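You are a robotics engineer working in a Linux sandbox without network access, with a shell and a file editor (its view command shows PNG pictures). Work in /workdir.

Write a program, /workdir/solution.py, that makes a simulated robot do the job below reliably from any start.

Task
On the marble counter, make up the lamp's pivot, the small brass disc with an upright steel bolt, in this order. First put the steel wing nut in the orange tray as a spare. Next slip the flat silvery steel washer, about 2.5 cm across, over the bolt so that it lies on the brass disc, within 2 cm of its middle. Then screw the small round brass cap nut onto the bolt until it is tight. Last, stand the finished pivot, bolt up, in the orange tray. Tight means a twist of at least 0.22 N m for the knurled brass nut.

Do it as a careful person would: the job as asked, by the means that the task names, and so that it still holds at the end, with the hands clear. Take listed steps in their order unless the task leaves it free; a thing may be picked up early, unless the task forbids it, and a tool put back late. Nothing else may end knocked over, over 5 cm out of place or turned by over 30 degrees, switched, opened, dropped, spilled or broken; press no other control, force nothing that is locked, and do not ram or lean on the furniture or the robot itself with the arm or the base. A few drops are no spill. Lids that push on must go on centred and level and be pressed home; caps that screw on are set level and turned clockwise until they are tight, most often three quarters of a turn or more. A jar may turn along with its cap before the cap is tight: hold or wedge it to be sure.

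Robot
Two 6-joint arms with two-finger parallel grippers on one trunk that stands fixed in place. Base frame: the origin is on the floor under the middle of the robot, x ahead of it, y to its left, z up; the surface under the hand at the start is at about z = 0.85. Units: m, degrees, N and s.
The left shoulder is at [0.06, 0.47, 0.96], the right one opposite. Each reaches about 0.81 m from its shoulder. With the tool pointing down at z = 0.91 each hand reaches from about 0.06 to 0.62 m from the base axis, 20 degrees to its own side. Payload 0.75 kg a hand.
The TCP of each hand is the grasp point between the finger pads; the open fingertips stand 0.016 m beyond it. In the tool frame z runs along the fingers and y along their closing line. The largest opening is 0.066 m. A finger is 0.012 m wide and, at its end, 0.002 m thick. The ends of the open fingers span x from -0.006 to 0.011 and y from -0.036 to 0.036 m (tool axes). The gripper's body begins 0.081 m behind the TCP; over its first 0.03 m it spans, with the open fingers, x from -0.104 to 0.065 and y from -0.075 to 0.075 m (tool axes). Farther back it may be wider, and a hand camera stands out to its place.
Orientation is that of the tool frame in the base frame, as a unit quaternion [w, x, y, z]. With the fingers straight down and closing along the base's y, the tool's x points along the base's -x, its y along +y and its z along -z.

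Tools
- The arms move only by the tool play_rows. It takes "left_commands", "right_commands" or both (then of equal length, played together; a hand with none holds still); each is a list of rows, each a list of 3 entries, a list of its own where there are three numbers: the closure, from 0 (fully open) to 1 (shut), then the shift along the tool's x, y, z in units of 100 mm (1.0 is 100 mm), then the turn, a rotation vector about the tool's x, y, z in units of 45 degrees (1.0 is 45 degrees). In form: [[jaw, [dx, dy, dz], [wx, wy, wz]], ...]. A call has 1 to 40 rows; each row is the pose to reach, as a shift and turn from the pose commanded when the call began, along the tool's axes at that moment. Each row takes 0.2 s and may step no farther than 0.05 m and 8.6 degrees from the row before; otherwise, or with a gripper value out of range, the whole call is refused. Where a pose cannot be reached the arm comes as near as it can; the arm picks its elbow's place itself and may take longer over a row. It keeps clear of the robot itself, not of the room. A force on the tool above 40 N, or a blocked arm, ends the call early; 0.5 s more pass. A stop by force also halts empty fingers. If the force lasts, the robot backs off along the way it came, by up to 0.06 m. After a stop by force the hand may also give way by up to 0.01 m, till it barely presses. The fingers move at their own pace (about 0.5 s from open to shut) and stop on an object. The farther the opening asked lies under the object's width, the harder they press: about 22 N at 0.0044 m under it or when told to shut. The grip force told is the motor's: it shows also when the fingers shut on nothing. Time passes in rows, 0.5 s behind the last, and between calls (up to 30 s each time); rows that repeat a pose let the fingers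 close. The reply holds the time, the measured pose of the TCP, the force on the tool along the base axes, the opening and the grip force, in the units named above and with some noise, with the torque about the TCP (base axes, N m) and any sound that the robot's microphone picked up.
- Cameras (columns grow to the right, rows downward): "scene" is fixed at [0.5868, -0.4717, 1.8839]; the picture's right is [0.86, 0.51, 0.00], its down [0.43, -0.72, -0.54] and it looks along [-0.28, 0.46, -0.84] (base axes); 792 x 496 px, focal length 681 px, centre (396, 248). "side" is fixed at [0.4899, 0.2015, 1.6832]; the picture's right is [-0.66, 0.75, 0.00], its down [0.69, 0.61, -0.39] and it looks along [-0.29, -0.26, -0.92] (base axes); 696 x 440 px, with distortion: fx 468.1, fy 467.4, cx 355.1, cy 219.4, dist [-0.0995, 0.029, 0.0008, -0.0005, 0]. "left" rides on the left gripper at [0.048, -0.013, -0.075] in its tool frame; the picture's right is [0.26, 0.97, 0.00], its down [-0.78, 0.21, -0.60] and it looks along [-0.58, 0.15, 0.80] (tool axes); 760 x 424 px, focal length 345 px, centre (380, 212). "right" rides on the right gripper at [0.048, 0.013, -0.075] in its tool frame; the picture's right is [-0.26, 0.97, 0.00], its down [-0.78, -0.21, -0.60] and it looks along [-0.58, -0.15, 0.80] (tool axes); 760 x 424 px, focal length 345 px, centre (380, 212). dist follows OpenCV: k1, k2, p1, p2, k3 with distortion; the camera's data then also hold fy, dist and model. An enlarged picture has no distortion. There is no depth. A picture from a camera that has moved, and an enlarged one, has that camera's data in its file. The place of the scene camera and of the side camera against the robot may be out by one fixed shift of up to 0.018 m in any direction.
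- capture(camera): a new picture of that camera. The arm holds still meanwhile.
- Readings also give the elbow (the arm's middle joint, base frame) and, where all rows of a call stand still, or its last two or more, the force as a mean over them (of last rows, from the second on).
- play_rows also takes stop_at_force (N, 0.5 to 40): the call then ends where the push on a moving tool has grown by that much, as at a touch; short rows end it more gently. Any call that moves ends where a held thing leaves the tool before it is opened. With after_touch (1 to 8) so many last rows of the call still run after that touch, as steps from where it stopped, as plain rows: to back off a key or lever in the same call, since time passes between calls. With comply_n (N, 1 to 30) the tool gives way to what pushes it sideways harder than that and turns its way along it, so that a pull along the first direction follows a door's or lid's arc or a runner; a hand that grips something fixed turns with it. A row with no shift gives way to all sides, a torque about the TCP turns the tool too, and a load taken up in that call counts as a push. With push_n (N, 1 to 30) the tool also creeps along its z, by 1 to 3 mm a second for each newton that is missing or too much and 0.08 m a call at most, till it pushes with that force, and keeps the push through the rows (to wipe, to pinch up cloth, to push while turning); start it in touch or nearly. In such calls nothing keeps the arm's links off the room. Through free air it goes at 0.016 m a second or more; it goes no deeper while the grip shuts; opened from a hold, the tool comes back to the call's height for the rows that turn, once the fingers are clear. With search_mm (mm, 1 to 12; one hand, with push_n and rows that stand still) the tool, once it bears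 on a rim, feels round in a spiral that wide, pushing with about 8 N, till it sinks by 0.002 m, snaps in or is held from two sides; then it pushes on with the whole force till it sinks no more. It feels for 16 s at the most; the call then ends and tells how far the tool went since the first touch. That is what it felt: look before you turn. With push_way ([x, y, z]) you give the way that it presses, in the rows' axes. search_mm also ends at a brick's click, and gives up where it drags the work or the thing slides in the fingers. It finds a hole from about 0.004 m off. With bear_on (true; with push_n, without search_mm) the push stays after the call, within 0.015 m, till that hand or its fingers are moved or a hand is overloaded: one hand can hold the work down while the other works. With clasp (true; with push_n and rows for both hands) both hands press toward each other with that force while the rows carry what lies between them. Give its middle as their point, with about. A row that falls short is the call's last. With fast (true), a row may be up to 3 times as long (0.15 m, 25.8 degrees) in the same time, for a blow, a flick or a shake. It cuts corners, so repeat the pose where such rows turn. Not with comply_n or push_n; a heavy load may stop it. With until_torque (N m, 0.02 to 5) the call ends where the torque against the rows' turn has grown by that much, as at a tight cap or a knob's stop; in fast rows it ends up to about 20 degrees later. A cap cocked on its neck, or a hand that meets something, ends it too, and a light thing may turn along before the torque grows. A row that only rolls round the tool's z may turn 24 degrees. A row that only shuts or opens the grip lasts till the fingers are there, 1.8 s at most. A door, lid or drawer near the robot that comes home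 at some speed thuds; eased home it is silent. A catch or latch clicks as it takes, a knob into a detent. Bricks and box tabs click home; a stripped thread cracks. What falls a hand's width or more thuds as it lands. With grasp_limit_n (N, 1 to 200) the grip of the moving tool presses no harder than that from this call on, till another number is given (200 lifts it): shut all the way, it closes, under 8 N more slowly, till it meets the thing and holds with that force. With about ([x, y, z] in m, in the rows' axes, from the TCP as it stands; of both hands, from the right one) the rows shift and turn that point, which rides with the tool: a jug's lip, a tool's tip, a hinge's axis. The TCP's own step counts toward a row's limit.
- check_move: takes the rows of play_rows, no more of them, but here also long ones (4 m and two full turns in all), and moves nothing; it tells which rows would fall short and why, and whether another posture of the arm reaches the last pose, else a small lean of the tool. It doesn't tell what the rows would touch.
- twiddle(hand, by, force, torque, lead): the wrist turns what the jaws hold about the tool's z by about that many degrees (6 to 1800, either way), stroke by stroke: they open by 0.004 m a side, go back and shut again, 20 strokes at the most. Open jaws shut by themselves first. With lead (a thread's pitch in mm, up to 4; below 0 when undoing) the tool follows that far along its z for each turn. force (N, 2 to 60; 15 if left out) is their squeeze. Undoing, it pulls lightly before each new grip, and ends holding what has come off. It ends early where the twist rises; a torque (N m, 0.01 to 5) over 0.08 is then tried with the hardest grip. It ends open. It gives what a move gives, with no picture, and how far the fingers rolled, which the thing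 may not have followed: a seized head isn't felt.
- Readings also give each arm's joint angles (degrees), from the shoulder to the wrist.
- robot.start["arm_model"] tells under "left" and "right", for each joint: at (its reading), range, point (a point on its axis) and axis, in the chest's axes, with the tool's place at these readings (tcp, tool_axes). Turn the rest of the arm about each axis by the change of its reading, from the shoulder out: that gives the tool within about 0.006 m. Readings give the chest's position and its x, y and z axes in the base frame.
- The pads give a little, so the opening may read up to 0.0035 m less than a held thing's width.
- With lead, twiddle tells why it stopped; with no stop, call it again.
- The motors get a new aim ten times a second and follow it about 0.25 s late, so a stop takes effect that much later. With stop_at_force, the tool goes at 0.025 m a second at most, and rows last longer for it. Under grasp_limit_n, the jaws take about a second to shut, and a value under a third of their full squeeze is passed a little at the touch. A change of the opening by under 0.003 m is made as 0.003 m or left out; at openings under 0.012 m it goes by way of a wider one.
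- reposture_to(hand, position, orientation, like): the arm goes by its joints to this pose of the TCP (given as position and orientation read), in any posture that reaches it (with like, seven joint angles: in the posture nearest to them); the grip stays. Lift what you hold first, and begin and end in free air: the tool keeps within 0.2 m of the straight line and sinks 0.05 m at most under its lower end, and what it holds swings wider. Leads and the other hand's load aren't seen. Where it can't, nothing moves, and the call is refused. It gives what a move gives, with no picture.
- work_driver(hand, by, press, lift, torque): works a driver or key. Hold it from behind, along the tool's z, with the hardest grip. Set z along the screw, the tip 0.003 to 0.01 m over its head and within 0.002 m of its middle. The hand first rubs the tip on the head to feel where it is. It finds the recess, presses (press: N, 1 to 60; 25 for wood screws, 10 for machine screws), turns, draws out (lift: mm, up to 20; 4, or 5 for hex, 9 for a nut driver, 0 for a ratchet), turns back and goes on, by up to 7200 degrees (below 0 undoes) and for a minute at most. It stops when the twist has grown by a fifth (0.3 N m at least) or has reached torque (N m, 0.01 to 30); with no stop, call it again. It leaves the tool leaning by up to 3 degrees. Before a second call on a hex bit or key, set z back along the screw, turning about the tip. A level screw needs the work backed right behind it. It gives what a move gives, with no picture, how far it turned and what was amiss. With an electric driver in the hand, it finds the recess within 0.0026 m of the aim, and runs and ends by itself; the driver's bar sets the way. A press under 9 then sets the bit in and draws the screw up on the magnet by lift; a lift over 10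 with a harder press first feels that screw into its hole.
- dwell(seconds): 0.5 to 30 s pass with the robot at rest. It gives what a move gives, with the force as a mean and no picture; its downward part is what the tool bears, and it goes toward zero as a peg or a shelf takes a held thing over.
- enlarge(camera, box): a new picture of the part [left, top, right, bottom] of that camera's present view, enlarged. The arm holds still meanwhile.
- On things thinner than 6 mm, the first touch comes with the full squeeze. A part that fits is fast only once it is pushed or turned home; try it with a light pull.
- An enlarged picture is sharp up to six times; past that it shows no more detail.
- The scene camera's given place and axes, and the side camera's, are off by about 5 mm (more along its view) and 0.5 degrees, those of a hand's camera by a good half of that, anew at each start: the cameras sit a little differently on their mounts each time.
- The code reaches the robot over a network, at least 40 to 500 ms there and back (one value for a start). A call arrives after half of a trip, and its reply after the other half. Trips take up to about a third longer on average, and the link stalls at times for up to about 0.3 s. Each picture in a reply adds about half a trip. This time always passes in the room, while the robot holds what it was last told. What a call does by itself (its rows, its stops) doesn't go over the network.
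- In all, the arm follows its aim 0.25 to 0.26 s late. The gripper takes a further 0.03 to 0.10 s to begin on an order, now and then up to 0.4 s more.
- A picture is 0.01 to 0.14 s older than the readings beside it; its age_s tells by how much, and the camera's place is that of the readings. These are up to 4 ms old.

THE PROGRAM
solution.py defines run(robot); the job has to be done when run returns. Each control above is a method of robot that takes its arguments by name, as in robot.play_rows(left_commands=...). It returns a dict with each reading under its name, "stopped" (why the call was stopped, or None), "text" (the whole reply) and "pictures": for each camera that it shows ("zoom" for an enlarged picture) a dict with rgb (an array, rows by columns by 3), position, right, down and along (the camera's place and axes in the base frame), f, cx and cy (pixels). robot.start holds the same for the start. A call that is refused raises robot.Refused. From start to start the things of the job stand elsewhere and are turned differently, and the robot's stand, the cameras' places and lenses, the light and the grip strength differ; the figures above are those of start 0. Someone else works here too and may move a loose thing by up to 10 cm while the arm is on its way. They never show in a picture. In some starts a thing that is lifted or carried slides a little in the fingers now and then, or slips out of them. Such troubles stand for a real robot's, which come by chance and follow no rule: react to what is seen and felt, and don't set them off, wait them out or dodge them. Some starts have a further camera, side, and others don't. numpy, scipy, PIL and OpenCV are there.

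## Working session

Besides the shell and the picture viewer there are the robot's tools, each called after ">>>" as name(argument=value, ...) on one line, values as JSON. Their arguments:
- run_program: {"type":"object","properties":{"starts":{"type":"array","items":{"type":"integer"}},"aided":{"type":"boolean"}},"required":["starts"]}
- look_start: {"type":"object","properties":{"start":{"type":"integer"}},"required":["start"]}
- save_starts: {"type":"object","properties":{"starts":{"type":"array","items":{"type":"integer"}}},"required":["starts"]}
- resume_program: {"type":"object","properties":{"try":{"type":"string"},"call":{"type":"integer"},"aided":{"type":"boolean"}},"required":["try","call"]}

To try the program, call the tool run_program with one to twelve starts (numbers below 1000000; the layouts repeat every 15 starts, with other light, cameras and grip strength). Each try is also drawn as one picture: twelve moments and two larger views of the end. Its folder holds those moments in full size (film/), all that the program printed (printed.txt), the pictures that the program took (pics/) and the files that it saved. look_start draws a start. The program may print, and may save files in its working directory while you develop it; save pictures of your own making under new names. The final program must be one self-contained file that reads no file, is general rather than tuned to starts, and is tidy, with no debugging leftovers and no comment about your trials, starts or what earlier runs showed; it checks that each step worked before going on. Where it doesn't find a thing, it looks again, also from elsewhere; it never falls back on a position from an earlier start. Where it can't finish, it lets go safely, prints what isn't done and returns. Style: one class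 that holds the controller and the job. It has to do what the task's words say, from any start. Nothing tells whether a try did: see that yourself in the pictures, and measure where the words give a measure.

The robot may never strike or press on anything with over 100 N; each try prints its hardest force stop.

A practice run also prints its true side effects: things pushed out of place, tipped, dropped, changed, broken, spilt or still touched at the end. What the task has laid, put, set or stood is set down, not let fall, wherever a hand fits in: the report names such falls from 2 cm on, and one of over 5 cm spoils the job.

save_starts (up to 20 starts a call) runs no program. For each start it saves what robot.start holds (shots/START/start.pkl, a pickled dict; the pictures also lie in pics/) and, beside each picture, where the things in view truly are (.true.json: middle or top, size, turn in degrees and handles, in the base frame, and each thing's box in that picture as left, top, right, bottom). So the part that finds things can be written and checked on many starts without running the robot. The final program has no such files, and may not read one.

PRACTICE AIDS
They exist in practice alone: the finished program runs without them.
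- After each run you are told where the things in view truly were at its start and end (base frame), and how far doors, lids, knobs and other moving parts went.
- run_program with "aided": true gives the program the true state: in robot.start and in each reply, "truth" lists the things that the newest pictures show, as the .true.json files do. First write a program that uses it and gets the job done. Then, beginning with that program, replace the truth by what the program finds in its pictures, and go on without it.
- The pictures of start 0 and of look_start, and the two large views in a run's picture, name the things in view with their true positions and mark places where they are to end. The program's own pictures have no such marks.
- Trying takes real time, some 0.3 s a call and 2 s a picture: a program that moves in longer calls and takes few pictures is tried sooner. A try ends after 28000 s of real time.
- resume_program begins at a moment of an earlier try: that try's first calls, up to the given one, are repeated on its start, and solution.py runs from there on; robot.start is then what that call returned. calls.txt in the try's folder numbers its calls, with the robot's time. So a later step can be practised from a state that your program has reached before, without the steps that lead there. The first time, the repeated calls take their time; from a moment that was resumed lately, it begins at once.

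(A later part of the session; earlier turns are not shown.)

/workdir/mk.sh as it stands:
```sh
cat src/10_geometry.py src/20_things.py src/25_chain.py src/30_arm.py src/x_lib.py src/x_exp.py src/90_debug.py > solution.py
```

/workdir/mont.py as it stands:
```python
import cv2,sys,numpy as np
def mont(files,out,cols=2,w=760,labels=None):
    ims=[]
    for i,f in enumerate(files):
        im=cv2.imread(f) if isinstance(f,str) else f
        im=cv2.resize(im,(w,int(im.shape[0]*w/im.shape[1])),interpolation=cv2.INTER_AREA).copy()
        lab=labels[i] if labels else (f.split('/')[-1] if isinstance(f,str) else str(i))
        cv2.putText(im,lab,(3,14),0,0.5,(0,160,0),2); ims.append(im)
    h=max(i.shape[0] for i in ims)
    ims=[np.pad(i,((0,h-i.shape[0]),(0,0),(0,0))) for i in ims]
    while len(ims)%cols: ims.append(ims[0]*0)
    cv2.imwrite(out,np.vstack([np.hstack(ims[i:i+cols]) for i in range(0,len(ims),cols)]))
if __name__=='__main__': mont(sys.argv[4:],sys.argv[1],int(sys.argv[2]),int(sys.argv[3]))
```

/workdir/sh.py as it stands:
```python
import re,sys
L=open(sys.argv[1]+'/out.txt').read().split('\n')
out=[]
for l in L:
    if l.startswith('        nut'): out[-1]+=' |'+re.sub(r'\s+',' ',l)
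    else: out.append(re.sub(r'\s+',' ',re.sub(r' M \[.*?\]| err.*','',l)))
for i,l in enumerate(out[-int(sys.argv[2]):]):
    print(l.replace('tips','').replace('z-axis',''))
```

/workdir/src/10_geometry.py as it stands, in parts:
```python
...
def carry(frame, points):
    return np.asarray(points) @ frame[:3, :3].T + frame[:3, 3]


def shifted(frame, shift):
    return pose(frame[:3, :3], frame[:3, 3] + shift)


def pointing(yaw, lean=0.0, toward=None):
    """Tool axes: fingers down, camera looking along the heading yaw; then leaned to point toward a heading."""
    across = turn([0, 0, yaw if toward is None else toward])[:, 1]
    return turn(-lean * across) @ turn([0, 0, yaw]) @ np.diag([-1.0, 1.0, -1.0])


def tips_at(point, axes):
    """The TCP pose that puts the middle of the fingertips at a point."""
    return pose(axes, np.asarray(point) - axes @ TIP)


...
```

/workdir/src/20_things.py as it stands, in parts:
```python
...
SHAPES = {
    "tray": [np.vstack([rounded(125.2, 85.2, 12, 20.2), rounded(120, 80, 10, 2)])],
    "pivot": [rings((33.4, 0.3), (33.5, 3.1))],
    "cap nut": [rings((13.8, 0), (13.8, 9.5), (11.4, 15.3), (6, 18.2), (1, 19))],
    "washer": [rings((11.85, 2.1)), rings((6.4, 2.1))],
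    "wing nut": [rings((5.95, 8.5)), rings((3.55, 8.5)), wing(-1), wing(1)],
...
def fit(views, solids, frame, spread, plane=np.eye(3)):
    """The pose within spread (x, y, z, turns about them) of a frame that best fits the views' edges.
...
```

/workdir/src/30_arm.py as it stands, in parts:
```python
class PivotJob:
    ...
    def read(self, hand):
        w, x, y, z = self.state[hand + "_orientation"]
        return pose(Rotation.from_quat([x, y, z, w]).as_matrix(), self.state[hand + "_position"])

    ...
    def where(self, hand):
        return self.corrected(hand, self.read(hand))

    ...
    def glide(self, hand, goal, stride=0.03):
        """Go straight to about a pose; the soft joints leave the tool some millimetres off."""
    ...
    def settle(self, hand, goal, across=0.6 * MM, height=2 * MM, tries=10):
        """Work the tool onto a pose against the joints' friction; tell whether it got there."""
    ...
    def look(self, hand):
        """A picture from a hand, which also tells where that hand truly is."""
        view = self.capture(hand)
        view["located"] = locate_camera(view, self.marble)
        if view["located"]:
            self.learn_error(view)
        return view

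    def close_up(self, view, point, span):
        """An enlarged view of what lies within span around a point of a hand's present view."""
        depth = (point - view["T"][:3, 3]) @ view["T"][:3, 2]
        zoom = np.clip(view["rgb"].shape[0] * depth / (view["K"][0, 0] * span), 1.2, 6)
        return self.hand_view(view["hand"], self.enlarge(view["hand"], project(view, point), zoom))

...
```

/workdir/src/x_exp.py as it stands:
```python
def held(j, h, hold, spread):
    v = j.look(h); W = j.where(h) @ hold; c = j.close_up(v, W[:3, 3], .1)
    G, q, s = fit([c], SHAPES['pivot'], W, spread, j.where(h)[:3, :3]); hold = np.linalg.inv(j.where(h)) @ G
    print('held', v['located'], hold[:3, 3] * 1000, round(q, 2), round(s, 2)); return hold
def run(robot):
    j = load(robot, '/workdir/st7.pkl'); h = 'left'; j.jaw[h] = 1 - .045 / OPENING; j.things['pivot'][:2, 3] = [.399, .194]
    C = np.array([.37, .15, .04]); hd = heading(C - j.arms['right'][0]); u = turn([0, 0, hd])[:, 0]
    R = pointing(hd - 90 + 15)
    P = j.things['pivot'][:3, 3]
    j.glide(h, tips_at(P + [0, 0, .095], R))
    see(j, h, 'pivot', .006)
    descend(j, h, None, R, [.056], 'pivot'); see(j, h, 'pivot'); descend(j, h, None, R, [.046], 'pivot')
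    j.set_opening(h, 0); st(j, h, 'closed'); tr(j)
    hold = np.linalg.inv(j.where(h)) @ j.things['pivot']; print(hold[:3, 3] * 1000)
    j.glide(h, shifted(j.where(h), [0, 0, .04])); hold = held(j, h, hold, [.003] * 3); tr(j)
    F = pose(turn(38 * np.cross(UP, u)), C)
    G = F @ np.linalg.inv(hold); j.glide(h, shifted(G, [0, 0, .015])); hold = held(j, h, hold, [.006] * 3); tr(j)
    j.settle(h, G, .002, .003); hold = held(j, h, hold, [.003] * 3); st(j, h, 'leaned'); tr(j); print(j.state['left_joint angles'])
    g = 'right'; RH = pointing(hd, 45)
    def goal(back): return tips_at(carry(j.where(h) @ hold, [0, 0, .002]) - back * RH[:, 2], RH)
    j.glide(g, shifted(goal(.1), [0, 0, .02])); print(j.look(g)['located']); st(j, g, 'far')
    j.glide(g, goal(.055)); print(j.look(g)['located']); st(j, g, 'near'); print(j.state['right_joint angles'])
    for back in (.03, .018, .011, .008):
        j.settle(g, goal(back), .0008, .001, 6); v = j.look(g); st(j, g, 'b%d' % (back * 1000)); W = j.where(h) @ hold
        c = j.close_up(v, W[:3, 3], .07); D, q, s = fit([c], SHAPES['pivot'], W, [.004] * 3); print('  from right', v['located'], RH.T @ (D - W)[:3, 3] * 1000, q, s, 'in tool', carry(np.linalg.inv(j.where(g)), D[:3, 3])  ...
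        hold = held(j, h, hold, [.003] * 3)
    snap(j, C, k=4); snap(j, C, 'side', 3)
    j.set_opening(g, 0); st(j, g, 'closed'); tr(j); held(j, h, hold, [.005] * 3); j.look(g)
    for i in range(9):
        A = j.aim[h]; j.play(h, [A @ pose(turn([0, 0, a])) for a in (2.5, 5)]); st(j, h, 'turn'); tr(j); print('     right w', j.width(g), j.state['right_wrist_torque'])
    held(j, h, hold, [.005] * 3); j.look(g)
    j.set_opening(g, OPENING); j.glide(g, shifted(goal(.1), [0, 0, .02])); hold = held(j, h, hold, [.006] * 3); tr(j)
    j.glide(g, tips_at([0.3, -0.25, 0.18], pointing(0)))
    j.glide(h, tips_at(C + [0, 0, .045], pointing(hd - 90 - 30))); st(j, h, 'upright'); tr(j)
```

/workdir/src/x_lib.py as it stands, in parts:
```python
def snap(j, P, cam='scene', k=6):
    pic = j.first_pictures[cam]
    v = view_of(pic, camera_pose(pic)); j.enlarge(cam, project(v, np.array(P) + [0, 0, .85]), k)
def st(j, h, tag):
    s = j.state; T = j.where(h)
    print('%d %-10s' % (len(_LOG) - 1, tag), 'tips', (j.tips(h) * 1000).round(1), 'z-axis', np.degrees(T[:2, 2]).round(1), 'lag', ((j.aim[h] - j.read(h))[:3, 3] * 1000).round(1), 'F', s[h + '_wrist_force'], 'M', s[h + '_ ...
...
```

```bash
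cd /workdir && python3 sh.py runs/014_start3 62; python3 mont.py v/a.jpg 4 480 $(ls runs/014_start3/pics/*.png | tail -14 | head -12)
```

```text
 see pivot True [-1.39 0.69] 0.72 0.82
10 z56  [397.2 194.5 55.1]  [-0.4 -0.1] lag [ -2.3 1.7 -13.8] F [-2.0, 1.1, 2.6] w 0.0451 0.1 j6 27.6
 see pivot True [1. 0.21] 0.74 1.0
19 z46  [397.8 196.2 44.3]  [-0.1 0.3] lag [ -4.5 2.1 -17.1] F [-5.6, 5.9, 0.7] w 0.0451 0.2 j6 28.2
20 closed  [397.6 195.9 44.1]  [-0.1 0.3] lag [ -4.3 2.4 -16.9] F [-4.4, 3.6, 1.4] w 0.0266 24.8 j6 28.2 | nut [0.4, 0.194, 0.909] [0.899, 0.919] 1 101.0 pivot [0.4, 0.194, 0.88] 1 46.0 rel 55.0 twist -0.043
[ 1.49 -1.01 60.06]
held True [ 2.44 -0.4 59.17] 0.82 0.82 | nut [0.4, 0.194, 0.946] [0.937, 0.956] 1 101.0 pivot [0.4, 0.194, 0.918] 1 46.0 rel 55.0 twist -0.040
held True [ 2.99 -0.4 59.14] 0.87 0.78 | nut [0.385, 0.177, 0.957] [0.938, 0.977] 39 107.0 pivot [0.378, 0.16, 0.935] 39 39.0 rel 68.0 twist -0.020
held True [ 2.94 -0.4 59.08] 0.87 0.77
33 leaned  [381. 172.8 76.9]  [-15.7 -31.8] lag [ -2.4 3.4 -18. ] F [0.9, -0.5, 4.6] w 0.0266 24.8 j6 -2.5 | nut [0.387, 0.179, 0.938] [0.918, 0.958] 39 108.0 pivot [0.379, 0.163, 0.916] 39 41.0 rel 67.0 twist 0.010
[24.1, 18.3, 0.0, 97.6, 44.0, 69.5, -2.5]
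True
36 far  [334.2 84.8 131.7]  [18.4 35.9] lag [1.9 2.7 1.3] F [-5.0, -13.8, -2.1] w 0.0659 0.1 j6 3.1
True
39 near  [349.7 113.9 79.9]  [18.2 35.6] lag [1.8 2.2 2.5] F [-9.8, -16.7, 0.2] w 0.0659 0.0 j6 2.4
[63.8, 33.9, 0.0, 73.6, -1.9, 27.9, 2.4]
44 b30  [359.3 132.1 64.3]  [18. 36.1] lag [2.1 1. 1.1] F [-9.7, -16.7, 0.4] w 0.0659 0.0 j6 2.1
 from right True [ 1.6 -0.69 -3.38] 0.6332706790188518 1.0 in tool [ 7.07 -0.78 43.41]
held True [ 2.66 -0.35 59.3 ] 0.83 0.8
53 b18  [363.5 140. 55. ]  [18.1 36.4] lag [2.7 1.4 0.7] F [-10.0, -20.6, -1.1] w 0.0659 0.0 j6 1.7
 from right True [ 0.5 0.04 -1.09] 0.6325712956153463 1.0 in tool [ 6.21 0.08 34.52]
held True [ 2.71 -0.29 58.64] 0.83 0.8
61 b11  [366.1 144.7 49.6]  [18.1 36.4] lag [1.6 1.4 0.7] F [-11.1, -22.5, -0.4] w 0.0659 0.0 j6 1.7
 from right True [ 0.92 0.11 -0.88] 0.6552084782206989 1.0 in tool [ 6.45 0.32 27.32]
held True [ 2.66 -0.4 59.25] 0.82 0.77
69 b8  [367.2 145.9 46.1]  [18.3 36.2] lag [1.1 1.5 0.7] F [-10.1, -20.8, 0.0] w 0.0659 0.2 j6 1.9
 from right True [ 1.17 1.79 -2.67] 0.6508852427220472 0.9333333333333333 in tool [ 6.06 2.33 22.23]
held True [ 2.55 -0.29 58.75] 0.78 0.67
76 closed  [368.7 146.3 47.2]  [18.5 36.3] lag [-0.3 1.1 -0.4] F [-5.4, -11.9, 1.7] w 0.0 18.4 j6 2.6 | nut [0.385, 0.181, 0.932] [0.916, 0.949] 23 95.0 pivot [0.38, 0.171, 0.906] 23 36.0 rel 59.0 twist -0.037
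held True [-3.19 4. 54.61] 0.34 0.53
82 turn  [380.8 175.5 70.8]  [-15.9 -31.4] lag [ -2.2 1. -12.1] F [0.0, -0.4, -0.7] w 0.0274 25.6 j6 -7.5 | nut [0.385, 0.181, 0.932] [0.916, 0.948] 23 90.0 pivot [0.381, 0.17, 0.906] 23 31.0 rel 59.0 twist -0.026
 right w 0.0 [-0.06, 0.09, 0.05]
83 turn  [380.7 175.6 70.6]  [-16. -31.4] lag [ -2.1 1.1 -12.1] F [-4.1, 2.1, -1.5] w 0.0274 25.0 j6 -12.0 | nut [0.385, 0.181, 0.932] [0.916, 0.947] 23 86.0 pivot [0.381, 0.17, 0.906] 23 27.0 rel 59.0 twist 0.065
 right w 0.0 [0.06, 0.01, -0.02]
84 turn  [380.8 175.4 70.6]  [-16.1 -31.4] lag [ -2.1 1.5 -12.2] F [-0.5, 0.3, 0.2] w 0.0274 24.7 j6 -17.4 | nut [0.385, 0.181, 0.932] [0.917, 0.947] 24 80.0 pivot [0.382, 0.17, 0.906] 24 22.0 rel 58.0 twist -0.034
 right w 0.0 [-0.05, 0.04, -0.01]
85 turn  [380.7 175.4 70.3]  [-16.1 -31.4] lag [ -1.9 1.6 -12.1] F [3.3, -0.5, -0.4] w 0.0274 25.3 j6 -22.2 | nut [0.385, 0.182, 0.931] [0.917, 0.946] 25 75.0 pivot [0.382, 0.17, 0.905] 25 17.0 rel 58.0 twist 0.037
 right w 0.0 [-0.01, 0.05, 0.02]
86 turn  [380.6 176. 70. ]  [-16.1 -31.2] lag [ -1.7 1.2 -11.9] F [-0.5, -1.1, -0.9] w 0.0274 25.4 j6 -27.2 | nut [0.385, 0.182, 0.931] [0.915, 0.946] 25 70.0 pivot [0.382, 0.17, 0.905] 25 13.0 rel 57.0 twist -0.050
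 right w 0.0 [-0.04, 0.04, 0.05]
87 turn  [380.7 176.2 69.7]  [-16.2 -31.2] lag [ -1.7 1.2 -11.8] F [-4.5, 0.3, -1.4] w 0.0274 24.5 j6 -32.4 | nut [0.385, 0.183, 0.93] [0.914, 0.947] 26 64.0 pivot [0.383, 0.17, 0.905] 26 8.0 rel 56.0 twist 0.047
 right w 0.0 [-0.13, 0.08, 0.01]
88 turn  [381.2 176.1 69.6]  [-16.1 -31.3] lag [ -2. 1.4 -11.8] F [1.8, -0.8, 0.8] w 0.0274 25.0 j6 -37.2 | nut [0.385, 0.183, 0.93] [0.913, 0.947] 27 59.0 pivot [0.384, 0.17, 0.905] 27 5.0 rel 54.0 twist 0.003
 right w 0.0 [0.02, -0.02, 0.01]
89 turn  [381.3 176. 69.3]  [-16. -31.3] lag [ -1.9 1.6 -11.7] F [-4.3, 2.2, -1.8] w 0.0274 25.3 j6 -42.2 | nut [0.386, 0.183, 0.93] [0.912, 0.947] 28 53.0 pivot [0.384, 0.169, 0.905] 28 0.0 rel 53.0 twist 0.091
 right w 0.0 [0.01, 0.02, 0.02]
90 turn  [381.4 175.9 69.2]  [-16.1 -31.4] lag [ -1.9 1.8 -11.7] F [0.7, -0.2, 1.8] w 0.0274 25.1 j6 -47.3 | nut [0.386, 0.183, 0.929] [0.912, 0.947] 30 48.0 pivot [0.385, 0.169, 0.905] 30 -4.0 rel 52.0 twist -0.024
 right w 0.0 [-0.07, 0.03, 0.0]
held True [ 4.89 4.68 54.43] 0.2 0.65
held True [-1.16 4.63 51.71] 0.26 0.68 | nut [0.387, 0.182, 0.929] [0.913, 0.946] 27 46.0 pivot [0.383, 0.17, 0.904] 27 -8.0 rel 54.0 twist 0.040
102 upright  [371.1 150.4 100. ]  [ 1.7 -1.7] lag [ -0.7 -0.9 -15.1] F [-12.2, 13.4, -4.6] w 0.0266 25.0 j6 -8.6 | nut [0.378, 0.151, 0.968] [0.956, 0.981] 11 48.0 pivot [0.383, 0.155, 0.94] 11 -8.0 rel 56.0 twist 0.023
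real time 256
```

View /workdir/v/a.jpg

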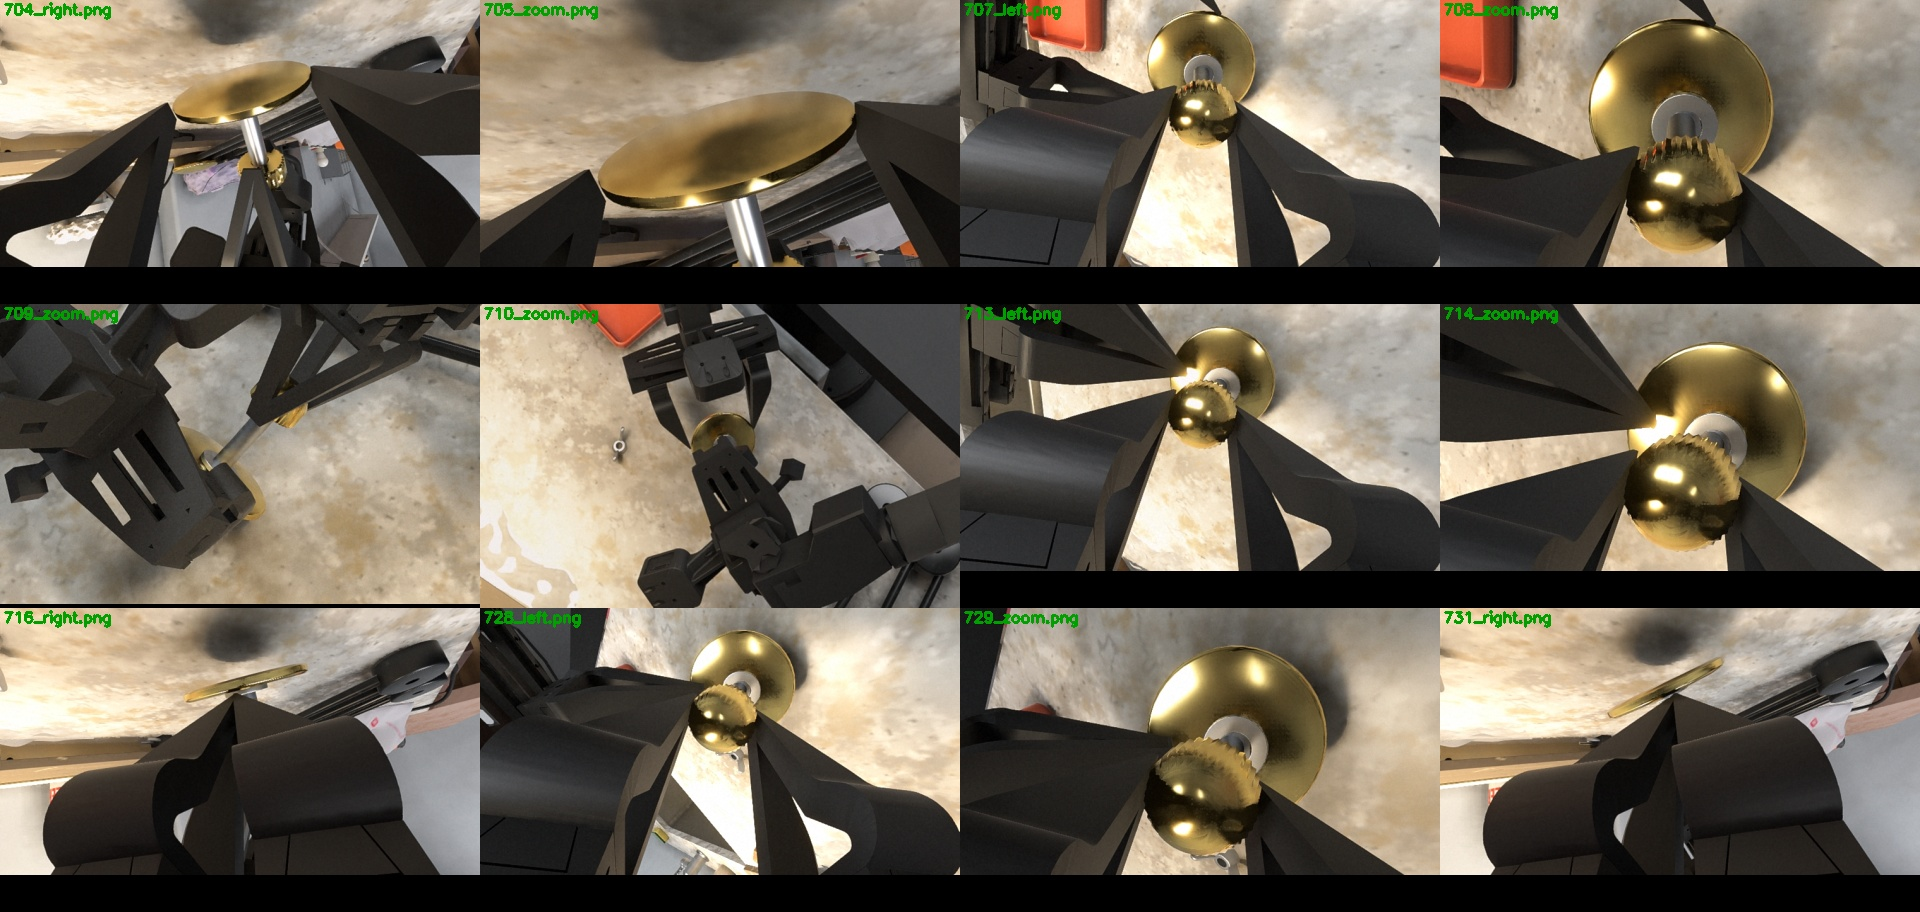

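```bash
cd /workdir && python3 - <<'E'
s=open('src/x_exp.py').read()
s=s.replace('[.37, .15, .04]','[.37, .15, .055]').replace('38 * np','42 * np').replace('pointing(hd, 45)','pointing(hd, 47)')
a=s.index('    def goal(back)'); b=s.index('    snap(j, C, k=4)')
s=s[:a]+'''    D = j.where(h) @ hold
    def goal(back, below): return tips_at(carry(D, [0, 0, .002]) - back * RH[:, 2] + below * RH[:, 0], RH)
    j.glide(g, goal(.1, 0)); print(j.look(g)['located']); st(j, g, 'far')
    j.glide(g, goal(.055, .026)); print(j.look(g)['located']); st(j, g, 'near'); print(j.state['right_joint angles'])
    for back, below in ((.02, .026), (-.03, .026), (-.03, .02), (-.03, 0), (-.018, 0)):
        j.settle(g, goal(back, below), .0012, .002, 5); v = j.look(g); st(j, g, 'b%d' % (back * 1000))
        c = j.close_up(v, D[:3, 3], .07); D2, q, s = fit([c], SHAPES['pivot'], D, [.004] * 3); print('  from right', v['located'], RH.T @ (D2 - D)[:3, 3] * 1000, q, s, 'in tool', carry(np.linalg.inv(j.where(g)), D2[:3, 3]) * 1000)
        if q > .45: D = D2
    hold = held(j, h, hold, [.003] * 3)
'''+s[b:]
s=s.replace("j.glide(g, shifted(goal(.1), [0, 0, .02]));","[j.settle(g, goal(*p), .0015, .003, 4) for p in ((-.03, 0), (-.03, .026), (.05, .026))];")
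open('src/x_exp.py','w').write(s)
E
sh mk.sh
```

```text
(no output)
```

>>> resume_program(try="010_start3", call=577, aided=true)

```text
start 3: the program ran to its end; ended at 906 s after 103 calls; force stops 0; side effects: pivot/cap is still touched; picture: runs/015_start3/film.png
truly, at the start (base frame, m): wing nut middle [0.447, 0.071, 0.86], turned -148.0 degrees; orange sponge dish middle [0.332, -0.063, 0.861], turned 88.0 degrees; washer middle [0.367, 0.043, 0.851], turned -88.0 degrees; brass pivot disc middle [0.408, 0.17, 0.88], turned -119.0 degrees; orange sponge dish top [0.332, -0.063, 0.853], turned 88.0 degrees; knurled brass nut middle [0.33, 0.2, 0.859], turned -90.0 degrees; plywood offcut middle [0.303, -0.302, 0.856], turned -90.0 degrees; lamp arm middle [0.483, 0.338, 0.882], turned -172.0 degrees; lamp arm middle [0.473, 0.418, 0.882], turned -166.0 degrees; crumpled clear wrapper middle [0.6, 0.083, 0.854]; two-pin lamp plug middle [0.599, 0.257, 0.857], turned -90.0 degrees; wood block middle [0.666, 0.013, 0.861], turned -90.0 degrees; brass hub cover middle [0.652, 0.362, 0.913], turned -172.0 degrees
truly, at the end (base frame, m): wing nut middle [0.447, 0.071, 0.86], turned -148.0 degrees; orange sponge dish middle [0.332, -0.063, 0.861], turned 88.0 degrees; washer middle [0.383, 0.151, 0.929], turned 80.0 degrees; brass pivot disc middle [0.382, 0.15, 0.952], turned 47.0 degrees; orange sponge dish top [0.332, -0.063, 0.853], turned 88.0 degrees; knurled brass nut middle [0.381, 0.15, 0.981], turned 98.0 degrees; plywood offcut middle [0.303, -0.302, 0.856], turned -90.0 degrees; lamp arm middle [0.483, 0.338, 0.882], turned -172.0 degrees; crumpled clear wrapper middle [0.6, 0.083, 0.854]; two-pin lamp plug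 middle [0.599, 0.257, 0.857], turned -90.0 degrees; lamp arm middle [0.473, 0.418, 0.882], turned -166.0 degrees; long brown board middle [0.681, 0.25, 0.877], turned -75.0 degrees; wood block middle [0.666, 0.013, 0.861], turned -90.0 degrees; brass hub cover middle [0.652, 0.362, 0.913], turned -172.0 degrees; pale wood strip middle [0.74, 0.185, 0.884], turned -77.0 degrees
```

```bash
cd /workdir && python3 sh.py runs/015_start3 42; python3 mont.py v/a.jpg 4 480 $(ls runs/015_start3/pics/*.png | tail -20 | sed -n '1p;3p;5p;7p;9p;11p;12p;13p;15p;16p;18p;19p')
```

```text
[21.9, 18.0, 0.0, 97.3, 47.5, 72.9, -5.2]
True
32 far  [333. 81.1 120.1]  [19. 36.8] lag [0.5 4.2 2.5] F [-8.2, -15.7, -0.7] w 0.0659 0.1 j6 3.7
True
35 near  [339.3 95.8 73.5]  [18.7 37.1] lag [2.3 2.2 1.6] F [-6.0, -10.6, 1.8] w 0.0659 0.1 j6 3.2
[63.9, 29.6, 0.0, 83.4, -2.4, 20.1, 3.2]
39 b20  [353. 122.4 52.8]  [18.8 37.3] lag [1.9 0.5 1.1] F [-8.3, -18.5, -0.1] w 0.0659 0.1 j6 3.4
 from right True [-0.92 -0.87 1.82] 0.8679508052320501 0.85 in tool [-20.64 -2.09 37.63]
45 b-30  [371.4 155. 16.1]  [18.7 37.5] lag [2.8 1.5 2.4] F [-9.9, -18.7, 2.2] w 0.0659 0.1 j6 2.0
 from right True [ 0.66 0.09 -0.2 ] 0.844757051564904 0.6166666666666667 in tool [-21.21 -0.05 -14.82]
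49 b-30  [372.9 157.5 21. ]  [18.8 37.7] lag [2.4 1.3 1.1] F [-11.3, -21.9, 0.9] w 0.0659 0.0 j6 1.9
 from right True [ 0.28 -0.09 0.39] 0.8391699962695295 0.65 in tool [-15.55 0.07 -13.18]
54 b-30  [379.7 170.1 34.2]  [18.8 37.4] lag [0.3 1.9 2.1] F [-12.7, -24.8, 0.0] w 0.0659 0.0 j6 2.0
 from right True [-0.06 0.01 0.5 ] 0.8702311270871897 0.48333333333333334 in tool [ 3.98 0.39 -14.21]
62 b-18  [375.8 162.6 44.4]  [18.6 37.5] lag [ 2.1 0.8 27.5] F [13.5, 26.2, -3.6] w 0.0659 0.1 j6 1.5
 from right True [0.15 0.49 0.56] 0.8155807275643344 0.5333333333333333 in tool [ 5.83 0.87 -0.46]
held True [ 2.74 0.04 62.48] 0.84 0.62
69 closed  [375.8 162.2 45.4]  [18.6 37.6] lag [ 2.1 1.2 26.5] F [4.6, 10.2, 0.6] w 0.064 25.0 j6 1.5 | nut [0.389, 0.183, 0.946] [0.926, 0.966] 42 110.0 pivot [0.38, 0.165, 0.925] 42 40.0 rel 70.0 twist -0.045
held True [ 2.43 -0.08 62.02] 0.79 0.63
75 turn  [383.5 177.6 88.4]  [-17.2 -34.6] lag [ -2.3 0.7 -14.5] F [-1.5, 0.3, 0.8] w 0.027 25.0 j6 -8.8 | nut [0.389, 0.183, 0.946] [0.926, 0.966] 43 110.0 pivot [0.38, 0.165, 0.925] 43 40.0 rel 70.0 twist 0.234
 right w 0.064 [-0.25, -0.14, -0.15]
76 turn  [383.4 177.7 88.4]  [-17.4 -34.6] lag [ -2.2 0.8 -14.6] F [-0.7, 0.3, 2.3] w 0.027 25.3 j6 -13.9 | nut [0.389, 0.183, 0.946] [0.926, 0.966] 43 110.0 pivot [0.38, 0.165, 0.925] 43 40.0 rel 70.0 twist 0.153
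 right w 0.064 [-0.23, -0.07, -0.1]
77 turn  [383.5 177.6 88.1]  [-17.3 -34.6] lag [ -2.2 1.1 -14.5] F [-4.8, 1.5, 0.8] w 0.0266 24.8 j6 -19.2 | nut [0.389, 0.183, 0.946] [0.926, 0.966] 43 110.0 pivot [0.38, 0.165, 0.925] 43 40.0 rel 70.0 twist 0.107
 right w 0.064 [-0.18, -0.08, -0.04]
78 turn  [383.5 177.4 88.1]  [-17.2 -34.7] lag [ -2.1 1.4 -14.6] F [3.1, -1.1, 2.4] w 0.0263 24.6 j6 -24.2 | nut [0.389, 0.183, 0.946] [0.926, 0.966] 43 110.0 pivot [0.38, 0.165, 0.925] 43 40.0 rel 70.0 twist 0.069
 right w 0.064 [-0.13, -0.08, -0.01]
79 turn  [383.6 177.4 88. ]  [-17.3 -34.6] lag [ -2.1 1.5 -14.7] F [-6.2, 1.1, 0.1] w 0.0263 25.2 j6 -28.6 | nut [0.389, 0.183, 0.946] [0.926, 0.966] 44 110.0 pivot [0.381, 0.165, 0.925] 44 40.0 rel 70.0 twist 0.263
 right w 0.064 [-0.22, -0.08, -0.18]
80 turn  [383.5 177.5 88.1]  [-17.4 -34.7] lag [ -1.9 1.6 -14.9] F [0.2, -0.3, 1.8] w 0.0263 25.3 j6 -33.3 | nut [0.389, 0.183, 0.946] [0.926, 0.966] 44 108.0 pivot [0.381, 0.165, 0.925] 44 40.0 rel 68.0 twist 0.379
 right w 0.064 [-0.2, -0.14, -0.25]
81 turn  [383.6 177.5 88.1]  [-17.3 -34.7] lag [ -1.8 1.7 -15.1] F [4.2, -2.2, 4.5] w 0.0263 25.1 j6 -38.4 | nut [0.39, 0.183, 0.946] [0.926, 0.966] 44 106.0 pivot [0.381, 0.165, 0.925] 44 40.0 rel 66.0 twist 0.295
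 right w 0.064 [-0.09, -0.15, -0.17]
82 turn  [383.7 177.7 87.7]  [-17.4 -34.7] lag [ -1.8 1.6 -14.9] F [-6.1, 1.1, 2.0] w 0.0266 24.9 j6 -43.8 | nut [0.39, 0.183, 0.946] [0.926, 0.966] 44 106.0 pivot [0.381, 0.165, 0.925] 44 40.0 rel 66.0 twist 0.233
 right w 0.064 [-0.15, -0.06, -0.14]
83 turn  [383.8 177.7 87.7]  [-17.4 -34.6] lag [ -1.7 1.7 -15. ] F [-12.6, 3.5, -0.5] w 0.0266 25.1 j6 -48.9 | nut [0.39, 0.183, 0.946] [0.926, 0.966] 44 106.0 pivot [0.382, 0.165, 0.925] 44 40.0 rel 66.0 twist 0.198
 right w 0.064 [-0.19, -0.07, -0.11]
held True [ 0.92 -0.92 62.05] 0.76 0.62
held True [ 1.15 -0.29 63.59] 0.78 0.8 | nut [0.391, 0.184, 0.945] [0.925, 0.965] 43 105.0 pivot [0.382, 0.166, 0.924] 43 39.0 rel 66.0 twist 0.038
103 upright  [371.2 150.3 114.7]  [ 1.7 -1.3] lag [ -0.7 -0.7 -14.8] F [-12.5, 13.1, -7.4] w 0.0266 24.9 j6 -8.6 | nut [0.381, 0.15, 0.981] [0.971, 0.991] 2 98.0 pivot [0.382, 0.15, 0.952] 2 47.0 rel 51.0 twist -0.016
real time 268
```

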